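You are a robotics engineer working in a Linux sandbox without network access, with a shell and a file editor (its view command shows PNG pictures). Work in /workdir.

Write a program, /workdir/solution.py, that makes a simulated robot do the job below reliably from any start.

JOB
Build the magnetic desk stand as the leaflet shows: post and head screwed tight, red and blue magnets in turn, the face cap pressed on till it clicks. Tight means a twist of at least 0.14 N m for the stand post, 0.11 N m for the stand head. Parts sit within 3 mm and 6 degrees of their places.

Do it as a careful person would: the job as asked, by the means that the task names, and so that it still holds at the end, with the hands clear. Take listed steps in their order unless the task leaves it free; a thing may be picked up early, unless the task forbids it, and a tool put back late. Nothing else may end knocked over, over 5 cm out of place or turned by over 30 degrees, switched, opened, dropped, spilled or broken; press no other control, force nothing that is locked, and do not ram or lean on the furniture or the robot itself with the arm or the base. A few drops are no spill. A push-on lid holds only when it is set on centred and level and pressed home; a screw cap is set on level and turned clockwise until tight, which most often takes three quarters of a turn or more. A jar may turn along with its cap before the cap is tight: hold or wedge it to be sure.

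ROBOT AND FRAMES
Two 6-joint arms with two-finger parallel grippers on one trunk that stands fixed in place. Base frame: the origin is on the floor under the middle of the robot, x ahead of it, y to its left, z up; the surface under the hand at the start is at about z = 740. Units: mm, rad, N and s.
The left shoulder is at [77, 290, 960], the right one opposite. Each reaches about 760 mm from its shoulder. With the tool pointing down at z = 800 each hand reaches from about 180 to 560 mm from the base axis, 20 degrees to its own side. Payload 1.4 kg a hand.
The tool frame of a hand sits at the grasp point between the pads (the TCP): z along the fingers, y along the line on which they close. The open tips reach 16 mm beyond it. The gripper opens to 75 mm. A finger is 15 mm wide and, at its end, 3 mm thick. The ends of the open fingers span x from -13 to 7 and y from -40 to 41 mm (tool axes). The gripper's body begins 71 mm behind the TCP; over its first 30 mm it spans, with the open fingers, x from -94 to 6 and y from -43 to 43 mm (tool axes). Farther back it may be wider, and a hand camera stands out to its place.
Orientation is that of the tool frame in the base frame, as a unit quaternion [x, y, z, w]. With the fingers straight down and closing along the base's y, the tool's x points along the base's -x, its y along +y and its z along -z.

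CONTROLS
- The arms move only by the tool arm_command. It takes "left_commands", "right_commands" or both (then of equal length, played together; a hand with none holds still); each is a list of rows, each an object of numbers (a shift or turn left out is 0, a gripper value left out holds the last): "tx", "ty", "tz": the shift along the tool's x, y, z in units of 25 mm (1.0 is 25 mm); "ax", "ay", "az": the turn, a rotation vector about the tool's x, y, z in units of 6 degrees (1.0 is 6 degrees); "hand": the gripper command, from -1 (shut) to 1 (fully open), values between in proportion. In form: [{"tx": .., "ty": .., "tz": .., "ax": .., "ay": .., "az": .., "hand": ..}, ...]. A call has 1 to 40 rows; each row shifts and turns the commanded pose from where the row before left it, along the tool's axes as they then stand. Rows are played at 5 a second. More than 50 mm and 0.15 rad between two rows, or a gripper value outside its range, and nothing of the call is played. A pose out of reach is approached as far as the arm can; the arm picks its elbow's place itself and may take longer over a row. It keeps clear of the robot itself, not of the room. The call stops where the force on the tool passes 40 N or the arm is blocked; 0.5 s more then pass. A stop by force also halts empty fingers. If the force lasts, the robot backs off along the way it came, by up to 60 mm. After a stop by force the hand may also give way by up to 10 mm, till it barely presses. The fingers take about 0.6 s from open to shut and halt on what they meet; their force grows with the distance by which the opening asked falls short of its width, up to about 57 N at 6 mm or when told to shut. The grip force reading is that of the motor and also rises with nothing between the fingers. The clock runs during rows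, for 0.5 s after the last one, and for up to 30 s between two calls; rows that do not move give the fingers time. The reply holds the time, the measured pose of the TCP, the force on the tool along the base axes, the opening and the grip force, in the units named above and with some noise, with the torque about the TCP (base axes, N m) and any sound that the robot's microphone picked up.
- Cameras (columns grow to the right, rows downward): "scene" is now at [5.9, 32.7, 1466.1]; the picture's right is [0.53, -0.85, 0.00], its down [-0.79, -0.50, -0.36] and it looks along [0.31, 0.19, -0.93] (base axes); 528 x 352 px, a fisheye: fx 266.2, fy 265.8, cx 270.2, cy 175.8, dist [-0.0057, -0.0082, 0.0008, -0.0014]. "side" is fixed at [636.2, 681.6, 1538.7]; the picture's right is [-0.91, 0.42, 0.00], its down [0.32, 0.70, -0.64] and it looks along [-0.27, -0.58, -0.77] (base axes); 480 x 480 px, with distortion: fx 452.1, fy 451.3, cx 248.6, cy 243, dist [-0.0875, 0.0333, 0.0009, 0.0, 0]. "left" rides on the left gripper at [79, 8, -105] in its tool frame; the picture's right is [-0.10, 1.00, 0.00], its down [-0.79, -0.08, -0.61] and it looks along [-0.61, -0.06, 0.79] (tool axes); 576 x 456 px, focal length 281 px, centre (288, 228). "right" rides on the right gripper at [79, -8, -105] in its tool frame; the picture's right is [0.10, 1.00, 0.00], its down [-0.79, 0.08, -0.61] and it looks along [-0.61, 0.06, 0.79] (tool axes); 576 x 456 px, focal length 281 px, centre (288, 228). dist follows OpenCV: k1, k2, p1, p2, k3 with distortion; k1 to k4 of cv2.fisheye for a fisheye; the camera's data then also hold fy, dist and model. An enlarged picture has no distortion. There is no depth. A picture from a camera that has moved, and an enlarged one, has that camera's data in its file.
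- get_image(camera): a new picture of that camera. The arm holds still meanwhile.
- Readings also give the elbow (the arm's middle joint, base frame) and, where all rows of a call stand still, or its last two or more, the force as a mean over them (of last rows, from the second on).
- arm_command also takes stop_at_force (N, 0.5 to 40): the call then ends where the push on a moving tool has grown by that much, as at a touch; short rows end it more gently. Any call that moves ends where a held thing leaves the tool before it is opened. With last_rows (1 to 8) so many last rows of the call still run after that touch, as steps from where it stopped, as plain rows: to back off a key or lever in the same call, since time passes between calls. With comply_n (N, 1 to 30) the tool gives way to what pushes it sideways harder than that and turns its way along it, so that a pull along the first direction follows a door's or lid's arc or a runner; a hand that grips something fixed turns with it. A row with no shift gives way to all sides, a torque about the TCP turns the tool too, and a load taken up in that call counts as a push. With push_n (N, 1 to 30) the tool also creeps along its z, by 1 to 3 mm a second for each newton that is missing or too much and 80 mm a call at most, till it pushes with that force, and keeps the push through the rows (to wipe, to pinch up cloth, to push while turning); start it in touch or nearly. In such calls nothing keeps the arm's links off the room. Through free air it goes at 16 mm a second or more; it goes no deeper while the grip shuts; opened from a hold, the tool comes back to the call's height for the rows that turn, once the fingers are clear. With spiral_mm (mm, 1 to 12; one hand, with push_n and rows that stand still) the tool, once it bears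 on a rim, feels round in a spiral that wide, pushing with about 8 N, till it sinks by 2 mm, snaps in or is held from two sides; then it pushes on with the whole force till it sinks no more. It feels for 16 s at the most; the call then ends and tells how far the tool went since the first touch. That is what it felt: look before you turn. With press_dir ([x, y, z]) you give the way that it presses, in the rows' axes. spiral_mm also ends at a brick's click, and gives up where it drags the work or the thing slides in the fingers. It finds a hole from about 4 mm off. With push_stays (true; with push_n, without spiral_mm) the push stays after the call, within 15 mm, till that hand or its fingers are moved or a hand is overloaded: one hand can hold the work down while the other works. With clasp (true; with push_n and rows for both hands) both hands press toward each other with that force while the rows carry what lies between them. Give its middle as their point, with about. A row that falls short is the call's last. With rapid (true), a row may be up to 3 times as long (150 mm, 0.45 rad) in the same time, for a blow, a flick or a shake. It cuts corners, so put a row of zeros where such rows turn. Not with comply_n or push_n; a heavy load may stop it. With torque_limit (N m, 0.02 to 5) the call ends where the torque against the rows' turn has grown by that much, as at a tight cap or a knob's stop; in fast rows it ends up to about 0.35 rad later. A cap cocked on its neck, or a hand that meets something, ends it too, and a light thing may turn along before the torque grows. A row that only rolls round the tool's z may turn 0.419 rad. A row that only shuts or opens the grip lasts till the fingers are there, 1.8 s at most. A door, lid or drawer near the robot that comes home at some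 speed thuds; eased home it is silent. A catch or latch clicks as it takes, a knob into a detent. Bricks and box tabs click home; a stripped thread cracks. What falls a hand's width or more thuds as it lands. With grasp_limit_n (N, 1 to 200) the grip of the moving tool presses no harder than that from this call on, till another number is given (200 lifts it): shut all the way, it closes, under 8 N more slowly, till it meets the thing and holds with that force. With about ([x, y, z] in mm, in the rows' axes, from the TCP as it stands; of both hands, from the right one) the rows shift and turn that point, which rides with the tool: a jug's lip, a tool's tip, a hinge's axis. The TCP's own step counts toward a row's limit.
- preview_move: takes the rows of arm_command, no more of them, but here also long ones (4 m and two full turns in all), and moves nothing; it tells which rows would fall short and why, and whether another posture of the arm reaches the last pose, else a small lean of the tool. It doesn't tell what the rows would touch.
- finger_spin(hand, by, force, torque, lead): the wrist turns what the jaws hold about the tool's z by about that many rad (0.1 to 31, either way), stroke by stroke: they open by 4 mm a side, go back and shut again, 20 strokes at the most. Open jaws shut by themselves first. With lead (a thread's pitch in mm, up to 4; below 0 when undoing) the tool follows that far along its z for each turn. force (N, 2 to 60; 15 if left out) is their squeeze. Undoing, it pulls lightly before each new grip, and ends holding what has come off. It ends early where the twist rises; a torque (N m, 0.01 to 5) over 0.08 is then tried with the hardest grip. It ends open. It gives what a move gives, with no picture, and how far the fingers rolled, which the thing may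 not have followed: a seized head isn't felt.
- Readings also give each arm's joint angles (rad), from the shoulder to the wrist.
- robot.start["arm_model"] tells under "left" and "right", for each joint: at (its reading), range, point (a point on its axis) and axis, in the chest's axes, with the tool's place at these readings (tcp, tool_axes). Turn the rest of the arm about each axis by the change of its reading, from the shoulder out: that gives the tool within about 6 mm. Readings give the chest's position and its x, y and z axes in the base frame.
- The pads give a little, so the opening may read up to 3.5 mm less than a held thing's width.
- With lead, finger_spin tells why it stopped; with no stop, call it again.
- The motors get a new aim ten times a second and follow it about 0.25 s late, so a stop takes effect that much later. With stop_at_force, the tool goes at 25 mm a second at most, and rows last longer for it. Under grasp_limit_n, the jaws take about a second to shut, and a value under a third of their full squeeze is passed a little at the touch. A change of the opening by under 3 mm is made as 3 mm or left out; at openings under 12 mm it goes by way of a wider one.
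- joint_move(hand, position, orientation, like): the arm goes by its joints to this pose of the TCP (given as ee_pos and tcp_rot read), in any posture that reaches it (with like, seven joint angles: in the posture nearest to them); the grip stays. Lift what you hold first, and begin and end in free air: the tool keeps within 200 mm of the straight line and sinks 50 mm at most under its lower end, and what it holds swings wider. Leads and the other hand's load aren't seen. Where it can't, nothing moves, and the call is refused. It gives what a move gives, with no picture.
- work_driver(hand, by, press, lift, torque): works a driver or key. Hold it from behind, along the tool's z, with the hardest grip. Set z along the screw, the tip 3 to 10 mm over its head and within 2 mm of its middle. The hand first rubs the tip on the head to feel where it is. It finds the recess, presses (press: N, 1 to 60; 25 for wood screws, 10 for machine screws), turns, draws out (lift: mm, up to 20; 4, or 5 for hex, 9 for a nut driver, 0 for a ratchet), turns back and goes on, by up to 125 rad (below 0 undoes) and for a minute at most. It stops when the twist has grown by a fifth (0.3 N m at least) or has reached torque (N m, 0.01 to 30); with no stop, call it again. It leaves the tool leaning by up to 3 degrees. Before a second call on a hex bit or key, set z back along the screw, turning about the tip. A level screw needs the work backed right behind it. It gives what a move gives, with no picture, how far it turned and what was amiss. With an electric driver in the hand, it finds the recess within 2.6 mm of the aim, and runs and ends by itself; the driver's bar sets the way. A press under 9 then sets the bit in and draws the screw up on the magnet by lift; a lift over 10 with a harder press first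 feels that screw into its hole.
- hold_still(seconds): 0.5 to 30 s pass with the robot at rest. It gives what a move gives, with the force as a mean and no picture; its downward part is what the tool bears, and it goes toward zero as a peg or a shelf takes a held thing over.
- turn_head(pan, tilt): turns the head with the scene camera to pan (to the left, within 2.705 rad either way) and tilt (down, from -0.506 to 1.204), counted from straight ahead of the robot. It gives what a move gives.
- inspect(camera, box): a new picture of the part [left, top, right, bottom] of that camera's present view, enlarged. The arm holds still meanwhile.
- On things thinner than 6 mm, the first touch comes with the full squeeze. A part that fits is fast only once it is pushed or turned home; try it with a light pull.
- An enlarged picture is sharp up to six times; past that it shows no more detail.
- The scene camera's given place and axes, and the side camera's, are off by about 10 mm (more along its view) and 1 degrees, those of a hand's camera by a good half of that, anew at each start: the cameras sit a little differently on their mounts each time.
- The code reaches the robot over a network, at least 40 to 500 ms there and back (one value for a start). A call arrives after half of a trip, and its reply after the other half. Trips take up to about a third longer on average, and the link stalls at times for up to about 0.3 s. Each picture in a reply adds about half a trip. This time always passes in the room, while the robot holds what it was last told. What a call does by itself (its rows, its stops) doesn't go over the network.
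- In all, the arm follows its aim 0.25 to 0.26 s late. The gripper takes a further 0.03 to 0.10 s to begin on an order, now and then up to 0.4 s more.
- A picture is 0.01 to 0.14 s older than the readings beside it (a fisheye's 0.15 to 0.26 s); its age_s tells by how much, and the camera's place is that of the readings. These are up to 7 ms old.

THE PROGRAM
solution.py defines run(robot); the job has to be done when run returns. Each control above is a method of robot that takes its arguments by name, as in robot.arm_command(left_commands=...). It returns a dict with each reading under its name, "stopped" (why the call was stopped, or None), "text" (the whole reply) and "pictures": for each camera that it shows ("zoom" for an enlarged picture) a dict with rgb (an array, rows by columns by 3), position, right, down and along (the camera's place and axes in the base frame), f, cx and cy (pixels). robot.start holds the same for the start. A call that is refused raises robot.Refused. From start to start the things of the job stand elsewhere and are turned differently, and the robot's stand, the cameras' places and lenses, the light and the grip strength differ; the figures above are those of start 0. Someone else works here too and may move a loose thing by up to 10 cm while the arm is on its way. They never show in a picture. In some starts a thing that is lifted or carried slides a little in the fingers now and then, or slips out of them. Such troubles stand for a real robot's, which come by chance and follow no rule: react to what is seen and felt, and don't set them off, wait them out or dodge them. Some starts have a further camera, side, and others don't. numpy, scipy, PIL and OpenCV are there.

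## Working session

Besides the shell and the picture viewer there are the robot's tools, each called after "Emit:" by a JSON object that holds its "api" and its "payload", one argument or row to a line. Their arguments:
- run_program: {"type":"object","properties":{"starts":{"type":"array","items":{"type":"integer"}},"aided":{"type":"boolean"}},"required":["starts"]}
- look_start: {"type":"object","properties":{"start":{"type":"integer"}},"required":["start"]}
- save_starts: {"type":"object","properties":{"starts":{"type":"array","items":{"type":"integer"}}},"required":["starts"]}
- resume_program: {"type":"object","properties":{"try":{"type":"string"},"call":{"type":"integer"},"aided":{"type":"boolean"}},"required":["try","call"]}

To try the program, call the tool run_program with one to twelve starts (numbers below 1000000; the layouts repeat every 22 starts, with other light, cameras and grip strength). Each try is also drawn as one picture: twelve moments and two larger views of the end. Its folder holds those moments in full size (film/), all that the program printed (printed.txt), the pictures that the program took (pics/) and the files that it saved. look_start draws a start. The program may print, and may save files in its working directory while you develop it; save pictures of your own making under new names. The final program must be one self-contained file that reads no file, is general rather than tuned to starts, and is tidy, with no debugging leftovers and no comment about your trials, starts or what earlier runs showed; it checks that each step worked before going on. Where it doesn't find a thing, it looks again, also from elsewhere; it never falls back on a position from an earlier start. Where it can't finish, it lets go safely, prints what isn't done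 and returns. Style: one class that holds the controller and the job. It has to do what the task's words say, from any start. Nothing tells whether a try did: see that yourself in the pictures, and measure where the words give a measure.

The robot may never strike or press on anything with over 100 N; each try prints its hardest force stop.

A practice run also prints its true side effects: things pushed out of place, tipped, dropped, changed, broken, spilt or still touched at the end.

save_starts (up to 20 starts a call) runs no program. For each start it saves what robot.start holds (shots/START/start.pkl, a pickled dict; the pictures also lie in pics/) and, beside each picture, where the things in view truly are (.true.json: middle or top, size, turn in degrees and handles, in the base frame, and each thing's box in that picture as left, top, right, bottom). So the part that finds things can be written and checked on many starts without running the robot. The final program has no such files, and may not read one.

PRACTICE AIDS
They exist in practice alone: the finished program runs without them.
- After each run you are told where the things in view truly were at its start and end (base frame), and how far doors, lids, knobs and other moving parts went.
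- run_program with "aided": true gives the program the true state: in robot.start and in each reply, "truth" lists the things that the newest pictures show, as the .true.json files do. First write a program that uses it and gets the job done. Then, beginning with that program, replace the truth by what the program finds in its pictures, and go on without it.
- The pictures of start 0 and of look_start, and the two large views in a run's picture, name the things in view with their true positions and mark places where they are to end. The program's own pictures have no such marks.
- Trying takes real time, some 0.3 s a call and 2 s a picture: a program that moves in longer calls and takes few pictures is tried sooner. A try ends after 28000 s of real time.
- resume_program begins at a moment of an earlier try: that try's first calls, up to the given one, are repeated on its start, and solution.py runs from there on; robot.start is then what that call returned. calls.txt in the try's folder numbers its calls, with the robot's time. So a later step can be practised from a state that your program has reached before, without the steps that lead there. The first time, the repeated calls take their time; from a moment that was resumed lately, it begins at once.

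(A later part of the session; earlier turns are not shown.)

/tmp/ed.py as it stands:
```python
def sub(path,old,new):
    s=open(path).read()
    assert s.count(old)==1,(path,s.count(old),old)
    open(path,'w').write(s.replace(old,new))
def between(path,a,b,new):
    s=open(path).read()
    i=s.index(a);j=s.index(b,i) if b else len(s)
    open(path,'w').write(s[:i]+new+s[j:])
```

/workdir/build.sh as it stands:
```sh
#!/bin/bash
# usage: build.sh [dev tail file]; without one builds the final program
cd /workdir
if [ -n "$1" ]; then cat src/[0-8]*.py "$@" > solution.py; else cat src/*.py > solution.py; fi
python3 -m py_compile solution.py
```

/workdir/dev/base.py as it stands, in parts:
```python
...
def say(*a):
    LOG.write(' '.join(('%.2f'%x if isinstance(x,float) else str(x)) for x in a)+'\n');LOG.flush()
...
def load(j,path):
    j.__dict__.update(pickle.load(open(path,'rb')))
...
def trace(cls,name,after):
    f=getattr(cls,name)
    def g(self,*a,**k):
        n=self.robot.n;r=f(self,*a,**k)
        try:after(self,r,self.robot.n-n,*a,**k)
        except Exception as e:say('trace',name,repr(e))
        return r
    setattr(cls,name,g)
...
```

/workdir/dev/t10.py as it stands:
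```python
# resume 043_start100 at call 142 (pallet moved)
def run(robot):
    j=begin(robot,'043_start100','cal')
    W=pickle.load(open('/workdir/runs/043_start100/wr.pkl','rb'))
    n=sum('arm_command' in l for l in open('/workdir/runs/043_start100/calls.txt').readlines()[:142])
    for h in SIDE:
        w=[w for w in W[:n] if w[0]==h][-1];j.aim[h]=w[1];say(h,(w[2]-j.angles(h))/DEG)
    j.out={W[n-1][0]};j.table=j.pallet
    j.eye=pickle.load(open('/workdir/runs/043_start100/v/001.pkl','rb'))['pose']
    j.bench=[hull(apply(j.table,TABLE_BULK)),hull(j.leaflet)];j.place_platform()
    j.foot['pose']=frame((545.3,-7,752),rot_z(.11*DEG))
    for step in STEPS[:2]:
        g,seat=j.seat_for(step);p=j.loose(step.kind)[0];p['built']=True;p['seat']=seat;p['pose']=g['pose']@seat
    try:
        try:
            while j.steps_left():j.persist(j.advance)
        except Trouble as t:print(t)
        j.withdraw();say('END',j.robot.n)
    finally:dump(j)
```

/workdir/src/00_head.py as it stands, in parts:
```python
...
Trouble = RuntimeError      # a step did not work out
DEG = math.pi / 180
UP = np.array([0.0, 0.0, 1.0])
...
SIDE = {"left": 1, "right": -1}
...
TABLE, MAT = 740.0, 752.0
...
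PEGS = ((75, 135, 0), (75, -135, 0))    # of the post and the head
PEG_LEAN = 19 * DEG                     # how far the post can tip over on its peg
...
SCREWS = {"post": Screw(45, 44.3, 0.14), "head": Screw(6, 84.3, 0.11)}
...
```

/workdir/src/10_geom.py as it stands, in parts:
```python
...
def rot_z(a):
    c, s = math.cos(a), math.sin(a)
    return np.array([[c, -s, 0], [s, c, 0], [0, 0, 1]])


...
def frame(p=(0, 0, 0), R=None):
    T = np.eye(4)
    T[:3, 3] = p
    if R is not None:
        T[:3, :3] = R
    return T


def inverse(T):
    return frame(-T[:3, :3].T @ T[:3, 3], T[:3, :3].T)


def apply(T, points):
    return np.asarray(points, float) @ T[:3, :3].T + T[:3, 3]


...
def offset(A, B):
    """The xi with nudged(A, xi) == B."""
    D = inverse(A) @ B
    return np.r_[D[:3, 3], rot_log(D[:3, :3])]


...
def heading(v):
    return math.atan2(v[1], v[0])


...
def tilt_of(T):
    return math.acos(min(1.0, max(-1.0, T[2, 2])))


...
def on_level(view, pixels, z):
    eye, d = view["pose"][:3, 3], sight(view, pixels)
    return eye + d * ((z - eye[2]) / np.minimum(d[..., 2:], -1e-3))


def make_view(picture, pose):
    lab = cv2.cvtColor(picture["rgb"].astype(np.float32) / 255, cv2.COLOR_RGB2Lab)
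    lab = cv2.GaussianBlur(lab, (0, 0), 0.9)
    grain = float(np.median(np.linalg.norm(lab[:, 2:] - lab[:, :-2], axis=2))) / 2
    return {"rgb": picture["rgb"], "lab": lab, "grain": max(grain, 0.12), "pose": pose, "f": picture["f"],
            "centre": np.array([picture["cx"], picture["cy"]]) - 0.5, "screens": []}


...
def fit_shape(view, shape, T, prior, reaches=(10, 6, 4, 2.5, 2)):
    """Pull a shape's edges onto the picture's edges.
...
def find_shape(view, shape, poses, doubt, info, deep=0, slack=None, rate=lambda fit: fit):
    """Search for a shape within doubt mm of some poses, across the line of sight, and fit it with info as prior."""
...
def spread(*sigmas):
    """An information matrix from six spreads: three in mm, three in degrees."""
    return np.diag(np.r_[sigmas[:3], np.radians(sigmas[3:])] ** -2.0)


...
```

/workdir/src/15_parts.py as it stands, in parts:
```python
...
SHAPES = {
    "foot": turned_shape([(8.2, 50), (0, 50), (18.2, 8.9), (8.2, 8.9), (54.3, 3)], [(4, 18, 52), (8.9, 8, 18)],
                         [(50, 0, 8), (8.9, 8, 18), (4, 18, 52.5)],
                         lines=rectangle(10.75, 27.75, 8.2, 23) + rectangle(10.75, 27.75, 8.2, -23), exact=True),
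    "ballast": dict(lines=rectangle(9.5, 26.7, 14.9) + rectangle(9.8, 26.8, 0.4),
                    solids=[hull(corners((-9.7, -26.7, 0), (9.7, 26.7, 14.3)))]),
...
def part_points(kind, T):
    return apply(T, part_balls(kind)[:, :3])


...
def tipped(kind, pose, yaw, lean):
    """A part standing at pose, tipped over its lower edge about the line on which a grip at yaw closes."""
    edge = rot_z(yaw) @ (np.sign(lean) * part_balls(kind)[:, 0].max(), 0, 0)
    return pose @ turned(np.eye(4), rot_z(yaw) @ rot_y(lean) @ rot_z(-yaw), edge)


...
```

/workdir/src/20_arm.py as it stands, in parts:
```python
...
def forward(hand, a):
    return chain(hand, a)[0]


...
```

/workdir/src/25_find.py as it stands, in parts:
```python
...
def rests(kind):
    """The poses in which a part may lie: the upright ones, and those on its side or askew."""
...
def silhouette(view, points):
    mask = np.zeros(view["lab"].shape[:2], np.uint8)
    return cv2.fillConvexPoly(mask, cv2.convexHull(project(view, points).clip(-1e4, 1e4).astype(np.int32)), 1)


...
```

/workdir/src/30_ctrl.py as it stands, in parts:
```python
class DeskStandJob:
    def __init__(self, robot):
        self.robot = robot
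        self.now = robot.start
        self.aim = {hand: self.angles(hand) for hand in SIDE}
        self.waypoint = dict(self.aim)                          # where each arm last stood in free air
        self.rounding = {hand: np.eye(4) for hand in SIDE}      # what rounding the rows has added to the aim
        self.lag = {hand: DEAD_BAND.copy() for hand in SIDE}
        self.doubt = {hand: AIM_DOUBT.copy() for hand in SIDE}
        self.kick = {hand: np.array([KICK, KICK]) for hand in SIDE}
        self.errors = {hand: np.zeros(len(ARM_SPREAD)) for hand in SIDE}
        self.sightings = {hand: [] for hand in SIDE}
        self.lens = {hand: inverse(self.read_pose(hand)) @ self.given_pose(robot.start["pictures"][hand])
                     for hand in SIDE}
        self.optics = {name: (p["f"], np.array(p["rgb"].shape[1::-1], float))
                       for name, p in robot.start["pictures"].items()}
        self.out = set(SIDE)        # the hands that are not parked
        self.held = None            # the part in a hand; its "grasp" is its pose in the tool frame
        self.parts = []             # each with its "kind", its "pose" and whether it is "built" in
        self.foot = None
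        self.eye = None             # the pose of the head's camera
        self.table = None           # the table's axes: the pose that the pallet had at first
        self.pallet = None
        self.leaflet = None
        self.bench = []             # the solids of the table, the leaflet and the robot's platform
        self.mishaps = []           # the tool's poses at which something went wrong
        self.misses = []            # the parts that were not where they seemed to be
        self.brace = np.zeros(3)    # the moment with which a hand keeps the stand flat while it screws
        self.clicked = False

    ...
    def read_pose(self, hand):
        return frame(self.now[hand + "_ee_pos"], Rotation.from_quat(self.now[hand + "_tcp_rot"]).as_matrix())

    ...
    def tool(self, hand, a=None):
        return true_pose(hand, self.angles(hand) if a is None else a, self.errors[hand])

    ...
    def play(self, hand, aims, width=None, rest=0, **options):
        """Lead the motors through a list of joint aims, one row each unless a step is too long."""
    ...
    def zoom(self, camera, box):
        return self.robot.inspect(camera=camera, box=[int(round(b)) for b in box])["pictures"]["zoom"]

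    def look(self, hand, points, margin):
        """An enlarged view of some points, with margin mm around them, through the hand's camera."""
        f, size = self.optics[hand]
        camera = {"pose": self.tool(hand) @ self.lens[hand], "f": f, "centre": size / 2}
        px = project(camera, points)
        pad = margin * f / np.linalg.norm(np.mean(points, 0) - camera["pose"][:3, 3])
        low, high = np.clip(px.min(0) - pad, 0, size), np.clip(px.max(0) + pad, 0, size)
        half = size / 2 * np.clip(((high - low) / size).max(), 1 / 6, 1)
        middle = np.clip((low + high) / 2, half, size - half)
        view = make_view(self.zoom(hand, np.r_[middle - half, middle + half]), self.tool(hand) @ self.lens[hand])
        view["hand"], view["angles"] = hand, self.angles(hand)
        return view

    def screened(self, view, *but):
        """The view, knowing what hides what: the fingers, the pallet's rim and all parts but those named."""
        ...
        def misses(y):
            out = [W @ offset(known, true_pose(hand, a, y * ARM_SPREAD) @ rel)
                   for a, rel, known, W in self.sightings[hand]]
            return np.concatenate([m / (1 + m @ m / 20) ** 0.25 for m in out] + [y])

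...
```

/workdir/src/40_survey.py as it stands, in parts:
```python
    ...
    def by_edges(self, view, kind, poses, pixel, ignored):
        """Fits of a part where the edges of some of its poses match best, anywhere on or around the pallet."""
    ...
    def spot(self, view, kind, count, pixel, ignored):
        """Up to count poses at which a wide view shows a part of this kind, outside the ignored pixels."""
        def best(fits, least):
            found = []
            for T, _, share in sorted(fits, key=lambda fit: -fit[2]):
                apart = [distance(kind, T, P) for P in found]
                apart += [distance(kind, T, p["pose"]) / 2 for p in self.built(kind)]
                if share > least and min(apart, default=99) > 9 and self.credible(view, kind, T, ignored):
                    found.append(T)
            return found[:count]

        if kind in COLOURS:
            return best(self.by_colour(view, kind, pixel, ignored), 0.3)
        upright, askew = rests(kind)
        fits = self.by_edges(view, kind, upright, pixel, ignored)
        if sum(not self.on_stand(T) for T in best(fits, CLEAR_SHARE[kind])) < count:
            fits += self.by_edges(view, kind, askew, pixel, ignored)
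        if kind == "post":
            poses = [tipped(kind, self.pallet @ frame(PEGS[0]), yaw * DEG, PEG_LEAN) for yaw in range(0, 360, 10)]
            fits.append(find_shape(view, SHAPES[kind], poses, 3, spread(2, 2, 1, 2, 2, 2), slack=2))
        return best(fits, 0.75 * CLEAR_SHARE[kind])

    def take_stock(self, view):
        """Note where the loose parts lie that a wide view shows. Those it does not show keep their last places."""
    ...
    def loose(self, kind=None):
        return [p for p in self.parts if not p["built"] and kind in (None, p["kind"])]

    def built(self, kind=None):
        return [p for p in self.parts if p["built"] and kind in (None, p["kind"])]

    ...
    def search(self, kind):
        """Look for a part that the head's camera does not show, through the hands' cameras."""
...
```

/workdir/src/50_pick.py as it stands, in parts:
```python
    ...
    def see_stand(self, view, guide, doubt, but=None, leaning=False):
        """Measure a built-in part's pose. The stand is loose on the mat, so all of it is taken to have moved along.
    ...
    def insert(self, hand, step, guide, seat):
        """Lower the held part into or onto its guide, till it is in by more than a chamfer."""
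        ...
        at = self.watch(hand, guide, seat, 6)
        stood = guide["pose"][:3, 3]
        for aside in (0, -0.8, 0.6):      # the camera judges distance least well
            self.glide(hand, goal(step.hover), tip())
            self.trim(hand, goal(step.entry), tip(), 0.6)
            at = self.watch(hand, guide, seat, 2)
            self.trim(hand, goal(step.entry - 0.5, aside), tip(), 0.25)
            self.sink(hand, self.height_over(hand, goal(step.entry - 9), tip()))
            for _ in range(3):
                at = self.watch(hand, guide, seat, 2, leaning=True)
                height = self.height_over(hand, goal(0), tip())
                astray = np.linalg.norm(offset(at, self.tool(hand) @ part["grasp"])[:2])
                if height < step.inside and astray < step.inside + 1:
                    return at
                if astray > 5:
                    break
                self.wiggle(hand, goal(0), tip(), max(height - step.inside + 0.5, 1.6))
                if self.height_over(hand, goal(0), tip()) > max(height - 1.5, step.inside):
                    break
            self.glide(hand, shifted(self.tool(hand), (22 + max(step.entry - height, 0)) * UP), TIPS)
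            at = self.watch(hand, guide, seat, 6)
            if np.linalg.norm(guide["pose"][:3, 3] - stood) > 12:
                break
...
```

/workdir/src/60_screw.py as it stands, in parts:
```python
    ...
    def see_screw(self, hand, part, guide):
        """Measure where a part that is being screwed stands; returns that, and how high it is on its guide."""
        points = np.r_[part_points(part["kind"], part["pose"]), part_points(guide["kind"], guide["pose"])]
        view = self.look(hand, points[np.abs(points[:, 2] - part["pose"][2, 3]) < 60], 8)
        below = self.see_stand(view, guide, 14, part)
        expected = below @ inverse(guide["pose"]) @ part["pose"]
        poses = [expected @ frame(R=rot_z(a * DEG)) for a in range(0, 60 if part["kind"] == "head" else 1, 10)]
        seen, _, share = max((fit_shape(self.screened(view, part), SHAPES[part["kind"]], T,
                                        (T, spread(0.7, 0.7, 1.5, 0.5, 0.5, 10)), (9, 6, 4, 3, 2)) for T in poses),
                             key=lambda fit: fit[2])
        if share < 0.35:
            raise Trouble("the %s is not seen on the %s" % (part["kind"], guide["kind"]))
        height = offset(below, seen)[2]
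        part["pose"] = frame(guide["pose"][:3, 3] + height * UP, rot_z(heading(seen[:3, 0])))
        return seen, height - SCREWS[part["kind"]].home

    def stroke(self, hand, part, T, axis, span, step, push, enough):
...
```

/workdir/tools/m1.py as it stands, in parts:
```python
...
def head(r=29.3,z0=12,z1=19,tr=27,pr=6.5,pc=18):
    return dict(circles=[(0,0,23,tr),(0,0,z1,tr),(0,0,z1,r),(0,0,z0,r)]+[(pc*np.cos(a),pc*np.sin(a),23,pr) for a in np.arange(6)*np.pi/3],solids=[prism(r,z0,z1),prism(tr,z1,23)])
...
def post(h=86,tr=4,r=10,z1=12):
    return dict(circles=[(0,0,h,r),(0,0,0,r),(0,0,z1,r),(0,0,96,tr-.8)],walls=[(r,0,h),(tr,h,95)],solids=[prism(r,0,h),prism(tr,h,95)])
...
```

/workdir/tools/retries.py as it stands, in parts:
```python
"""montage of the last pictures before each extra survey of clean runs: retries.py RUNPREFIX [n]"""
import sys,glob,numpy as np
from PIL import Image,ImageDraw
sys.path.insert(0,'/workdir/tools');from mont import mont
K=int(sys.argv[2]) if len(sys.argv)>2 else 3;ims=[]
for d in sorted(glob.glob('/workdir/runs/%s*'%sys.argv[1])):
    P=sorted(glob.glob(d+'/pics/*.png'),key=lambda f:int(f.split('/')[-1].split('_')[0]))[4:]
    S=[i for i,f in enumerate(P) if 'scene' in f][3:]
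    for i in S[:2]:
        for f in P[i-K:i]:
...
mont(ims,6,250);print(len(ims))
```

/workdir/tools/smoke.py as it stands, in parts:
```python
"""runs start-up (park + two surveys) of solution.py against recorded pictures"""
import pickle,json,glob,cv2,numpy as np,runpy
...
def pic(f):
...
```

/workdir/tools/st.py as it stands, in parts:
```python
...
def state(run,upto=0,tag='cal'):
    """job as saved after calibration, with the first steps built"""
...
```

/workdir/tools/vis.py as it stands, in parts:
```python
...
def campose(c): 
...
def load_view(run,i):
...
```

```bash
cd /workdir && cat > /tmp/t7.py <<'EOF'
import sys,json;sys.path.insert(0,'/workdir/tools')
from st import *
allm=[]
for d in sorted(glob.glob('/workdir/runs/04[58]_*')):
    J=sorted(glob.glob(d+'/pics/*_zoom.json'),key=lambda f:int(f.split('/')[-1].split('_')[0]))
    C=[json.load(open(f)) for f in J];C=[c for c in C if c['position'][2]<1400]
    V=[pickle.load(open(f,'rb')) for f in sorted(glob.glob(d+'/v/*.pkl'))];V=[v for v in V if 'hand' in v]
    if len(V)!=len(C):print(d,len(V),len(C));continue
    out=[]
    for h in SIDE:
        L=[(v['n'],(inverse(forward(h,v['angles']))@campose(c))[:3,3]) for v,c in zip(V,C) if v['hand']==h]
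        med=np.median([l[1] for l in L],0)
        allm+=[np.linalg.norm(l-med) for n,l in L]
        out+=['v%d %s %.1f'%(n,h[0],np.linalg.norm(l-med)) for n,l in L if np.linalg.norm(l-med)>1.0]
    print(d[-12:],' | '.join(out))
print(np.percentile(allm,[50,90,97,99,99.7]))
EOF
OMP_NUM_THREADS=1 python3 /tmp/t7.py
```

```text
045_start100 
045_start101 v152 l 1.0 | v153 l 1.0 | v154 l 1.0 | v155 l 1.0 | v156 l 1.0
045_start108 v83 r 1.3
045_start116 v73 l 1.2
/045_start96 
/045_start98 
048_start212 
048_start213 v65 l 1.1 | v81 r 3.0
048_start214 v84 r 1.0 | v120 r 1.6
048_start215 v61 l 1.1
048_start216 v84 l 1.5 | v86 l 1.8 | v89 l 1.4 | v91 l 1.5
048_start217 
048_start218 
048_start219 v72 r 1.1 | v93 r 1.2
048_start220 v74 l 1.1
048_start221 v64 l 1.1 | v70 l 1.1 | v83 l 1.0
048_start223 v31 l 2.0 | v88 l 1.6 | v95 l 1.1 | v106 r 1.1
048_start231 v103 r 1.0 | v159 r 1.1
[0.25 0.48 0.73 1.01 1.29]
```

```bash
cd /workdir && cat > /tmp/e.py <<'EOF'
import sys;sys.path.insert(0,'/workdir/tools')
from ed import sub
sub('/workdir/src/30_ctrl.py','''                     for hand in SIDE}
        self.optics''','''                     for hand in SIDE}
        self.mount = {hand: self.lens[hand][:3, 3].copy() for hand in SIDE}     # where the robot takes each lens to be
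        self.optics''')
sub('/workdir/src/30_ctrl.py','''        view = make_view(self.zoom(hand, np.r_[middle - half, middle + half]), self.tool(hand) @ self.lens[hand])
''','''        for _ in range(3):
            picture = self.zoom(hand, np.r_[middle - half, middle + half])
            if np.linalg.norm(picture["position"] - apply(self.read_pose(hand), self.mount[hand])) < 0.9:
                break
            self.play(hand, [], rest=1)     # the arm has crept since it was last read
        view = make_view(picture, self.tool(hand) @ self.lens[hand])
''')
sub('/workdir/src/60_screw.py','''        points = np.r_[part_points(part["kind"], part["pose"]), part_points(guide["kind"], guide["pose"])]
        view = self.look(hand, points[np.abs(points[:, 2] - part["pose"][2, 3]) < 60], 8)
        below = self.see_stand(view, guide, 14, part)
        expected = below @ inverse(guide["pose"]) @ part["pose"]
        poses = [expected @ frame(R=rot_z(a * DEG)) for a in range(0, 60 if part["kind"] == "head" else 1, 10)]
        seen, _, share = max((fit_shape(self.screened(view, part), SHAPES[part["kind"]], T,
                                        (T, spread(0.7, 0.7, 1.5, 0.5, 0.5, 10)), (9, 6, 4, 3, 2)) for T in poses),
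                             key=lambda fit: fit[2])
        if share < 0.35:
            raise Trouble("the %s is not seen on the %s" % (part["kind"], guide["kind"]))
        height = offset(below, seen)[2]
        part["pose"] = frame(guide["pose"][:3, 3] + height * UP, rot_z(heading(seen[:3, 0])))
        return seen, height - SCREWS[part["kind"]].home
''','''        kind, last = part["kind"], inverse(guide["pose"]) @ part["pose"]
        points = np.r_[part_points(kind, part["pose"]), part_points(guide["kind"], guide["pose"])]
        view = self.look(hand, points[np.abs(points[:, 2] - part["pose"][2, 3]) < 60], 8)
        below = self.see_stand(view, guide, 14, part)
        turns = heading(last[:3, 0]) + np.arange(0, 60 if kind == "head" else 1, 10) * DEG
        self.screened(view, part)
        for rises in ((0,), (0, -2, 2, -4, 4)):
            poses = [below @ frame((last[2, 3] + rise) * UP, rot_z(turn)) for rise in rises for turn in turns]
            fits = [fit_shape(view, SHAPES[kind], T, (T, spread(0.7, 0.7, 1.5, 0.5, 0.5, 10)), (9, 6, 4, 3, 2))
                    for T in poses]
            seen, _, share = max(fits, key=lambda fit: fit[2])
            if share > 0.6:
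                break
        if share < 0.35:
            self.misses.append(part)
            part["built"] = len(self.misses) < 3 or last[2, 3] < SCREWS[kind].home + 4.5     # or it has come off
            raise Trouble("the %s is not seen on the %s" % (kind, guide["kind"]))
        height = offset(below, seen)[2]
        part["pose"] = frame(guide["pose"][:3, 3] + height * UP, rot_z(heading(seen[:3, 0])))
        return seen, height - SCREWS[kind].home
''')
EOF
python3 /tmp/e.py; awk 'length>120' src/*.py; cat > /tmp/t8.py <<'EOF'
import sys,json,re;sys.path.insert(0,'/workdir/tools')
from st import *
# 1: see_screw on the failed views
for n in (82,85,103):
    for dz in (-2.56,-4.5,0,3):
        j=state('048_start213',6);v=load_view('048_start213',n);post,head=j.built('post')[0],j.built('head')[0]
        head['pose']=post['pose']@frame((2.5,.7,90+dz),rot_z(40*DEG))
        j.look=lambda *a:v;j.angles=lambda h:v['angles'];j.opening=lambda h:75
        s,left=j.see_screw('left',head,post);print(n,dz,round(left,2),end=' | ')
print()
# 2: usual shares while screwing
S={'post':[],'head':[]}
for d in sorted(glob.glob('/workdir/runs/048_*')):
    L=open(d+'/log.txt').read()
    for k,nxt in(('post',r'BUILT 4.*?\n.*? v(\d+)'),('head',r'BUILT 5.*?\n.*? v(\d+)')):
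        a=re.findall(r'SITS True %s v(\d+)'%k,L);b=re.search(nxt,L,re.S)
        if not a or not b:continue
        for n in range(int(a[-1])+1,int(b[1])):
            S[k]+=[f[2] for f in pickle.load(open(d+'/v/%03d.pkl'%n,'rb'))['fits'].values() if f[0]==k]
for k in S:print(k,len(S[k]),np.percentile(S[k],[0,1,5,20,50]))
# 3: the upright post from afar
for run,n in (('048_start213',1),('048_start213',13),('043_start100',21),('043_start100',11)):
    j=state(run,0);v=load_view(run,n);v['screens']=[]
    middle = on_level(v, np.array(v["lab"].shape[1::-1]) / 2, MAT);pixel = np.linalg.norm(middle - v["pose"][:3, 3]) / v["f"]
    ign=silhouette(v,j.leaflet)
    for poses in rests('post'):
        fs=sorted(j.by_edges(v,'post',poses,pixel,ign),key=lambda f:-f[2])[:2]
        print(run,n,[(apply(inverse(j.pallet),f[0][:3,3]).round().tolist(),round(float(f[2]),2)) for f in fs])
    print('   peg',find_shape(v,SHAPES['post'],[j.pallet@frame(PEGS[0])],3,spread(2,2,1,2,2,2),slack=2)[2])
EOF
OMP_NUM_THREADS=1 python3 /tmp/t8.py
```

```text
82 -2.56 4.08 | 82 -4.5 4.08 | 82 0 4.23 | 82 3 4.17 | 85 -2.56 4.12 | 85 -4.5 4.12 | 85 0 4.26 | 85 3 4.2 | 103 -2.56 4.29 | 103 -4.5 4.29 | 103 0 4.43 | 103 3 4.38 | 
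post 220 [0.79 0.8  0.83 0.86 0.9 ]
head 200 [0.71 0.75 0.76 0.85 0.87]
048_start213 1 [([74.0, 135.0, 1.0], 0.53), ([21.0, -176.0, 0.0], 0.3)]
048_start213 1 [([169.0, 165.0, -2.0], 0.55), ([143.0, 162.0, -3.0], 0.54)]
   peg 0.6938764026181486
048_start213 13 [([74.0, 135.0, 0.0], 0.71), ([128.0, 452.0, -12.0], 0.4)]
048_start213 13 [([165.0, 165.0, -4.0], 0.5), ([95.0, -112.0, 9.0], 0.46)]
   peg 0.698790277420974
043_start100 21 [([127.0, 452.0, -12.0], 0.38), ([-3.0, -190.0, 0.0], 0.33)]
043_start100 21 [([40.0, -219.0, 9.0], 0.48), ([85.0, -137.0, 10.0], 0.47)]
   peg 0.5909755206026285
043_start100 11 [([74.0, 135.0, 0.0], 0.59), ([-3.0, -190.0, 0.0], 0.32)]
043_start100 11 [([85.0, -137.0, 10.0], 0.47), ([40.0, -219.0, 9.0], 0.47)]
   peg 0.5958586715941363
```

```bash
cd /workdir && cat > /tmp/e.py <<'EOF'
import sys;sys.path.insert(0,'/workdir/tools')
from ed import sub
sub('/workdir/src/40_survey.py','''        if kind == "post":
            poses = [tipped(kind, self.pallet @ frame(PEGS[0]), yaw * DEG, PEG_LEAN) for yaw in range(0, 360, 10)]
''','''        for lean in (0, PEG_LEAN) if kind == "post" else ():
            poses = [tipped(kind, self.pallet @ frame(PEGS[0]), yaw * DEG, lean) for yaw in range(0, 360, 10)]
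''')
sub('/workdir/src/60_screw.py','''            part["built"] = len(self.misses) < 3 or last[2, 3] < SCREWS[kind].home + 4.5     # or it has come off
''','''            if sum(p is part for p in self.misses) > 2 and last[2, 3] > SCREWS[kind].home + 3.5:
                part["built"] = False       # its thread had not taken hold, so it may have come off
''')
EOF
python3 /tmp/e.py; awk 'length>120' src/*.py; cat > /tmp/t9.py <<'EOF'
import sys,json,re;sys.path.insert(0,'/workdir/tools')
from st import *
for run,n in (('048_start213',1),('043_start100',21),('048_start231',55),('048_start223',69),('040_start59',58)):
    j=state(run,0);v=load_view(run,n);j.take_stock(v);print(run,n,[(apply(inverse(j.pallet),p['pose'][:3,3]).round(),round(tilt_of(p['pose'])/DEG)) for p in j.loose('post')])
# creep test on saved starts + one recorded picture format
s=pickle.load(open('/workdir/shots/3/start.pkl','rb'));print(type(s['pictures']['left']['position']))
class R:start=s
j=DeskStandJob(R());calls=[]
j.zoom=lambda c,b:s['pictures'][c];j.play=lambda *a,**k:calls.append(a)
j.look('left',np.array([[400.,100,750]]),20);print(calls)
EOF
OMP_NUM_THREADS=1 python3 /tmp/t9.py; python3 - <<'EOF'
s=open('/workdir/dev/t8.py').read()
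s=s.replace("def run(robot)","trace(J,'look',lambda j,r,n,*a:n>1 and say('CREPT',n,'v',r['n']))\ndef run(robot)")
open('/workdir/dev/t8.py','w').write(s)
EOF
./build.sh && python3 tools/smoke.py | cut -c1-200; ./build.sh dev/base.py dev/t8.py; cp -r src backup_049; df -h /workdir | tail -1
```

```text
048_start213 1 [(array([ 75., 135.,   0.]), 0)]
043_start100 21 [(array([ 75., 135.,   0.]), 0)]
048_start231 55 [(array([ 37., 241.,  10.]), 90)]
048_start223 69 [(array([ 55., 174.,  10.]), 90)]
040_start59 58 [(array([-15., 137.,  10.]), 90)]
<class 'numpy.ndarray'>
[]
[506.84130859  -6.54385376] [('foot', 548, -7), ('cover', 602, 339), ('head', 546, -195), ('cap', 670, -272), ('ballast', 478, 129), ('ballast', 412, 129), ('post', 583, 128), ('ring', 434, 259), ('re
[506.92665406  -6.45855454] [('foot', 548, -7), ('cover', 602, 339), ('head', 546, -195), ('cap', 669, -272), ('ballast', 478, 128), ('ballast', 412, 129), ('post', 583, 128), ('ring', 434, 259), ('re
4
/dev/vda        252G  9.1G   73G  12% /
```

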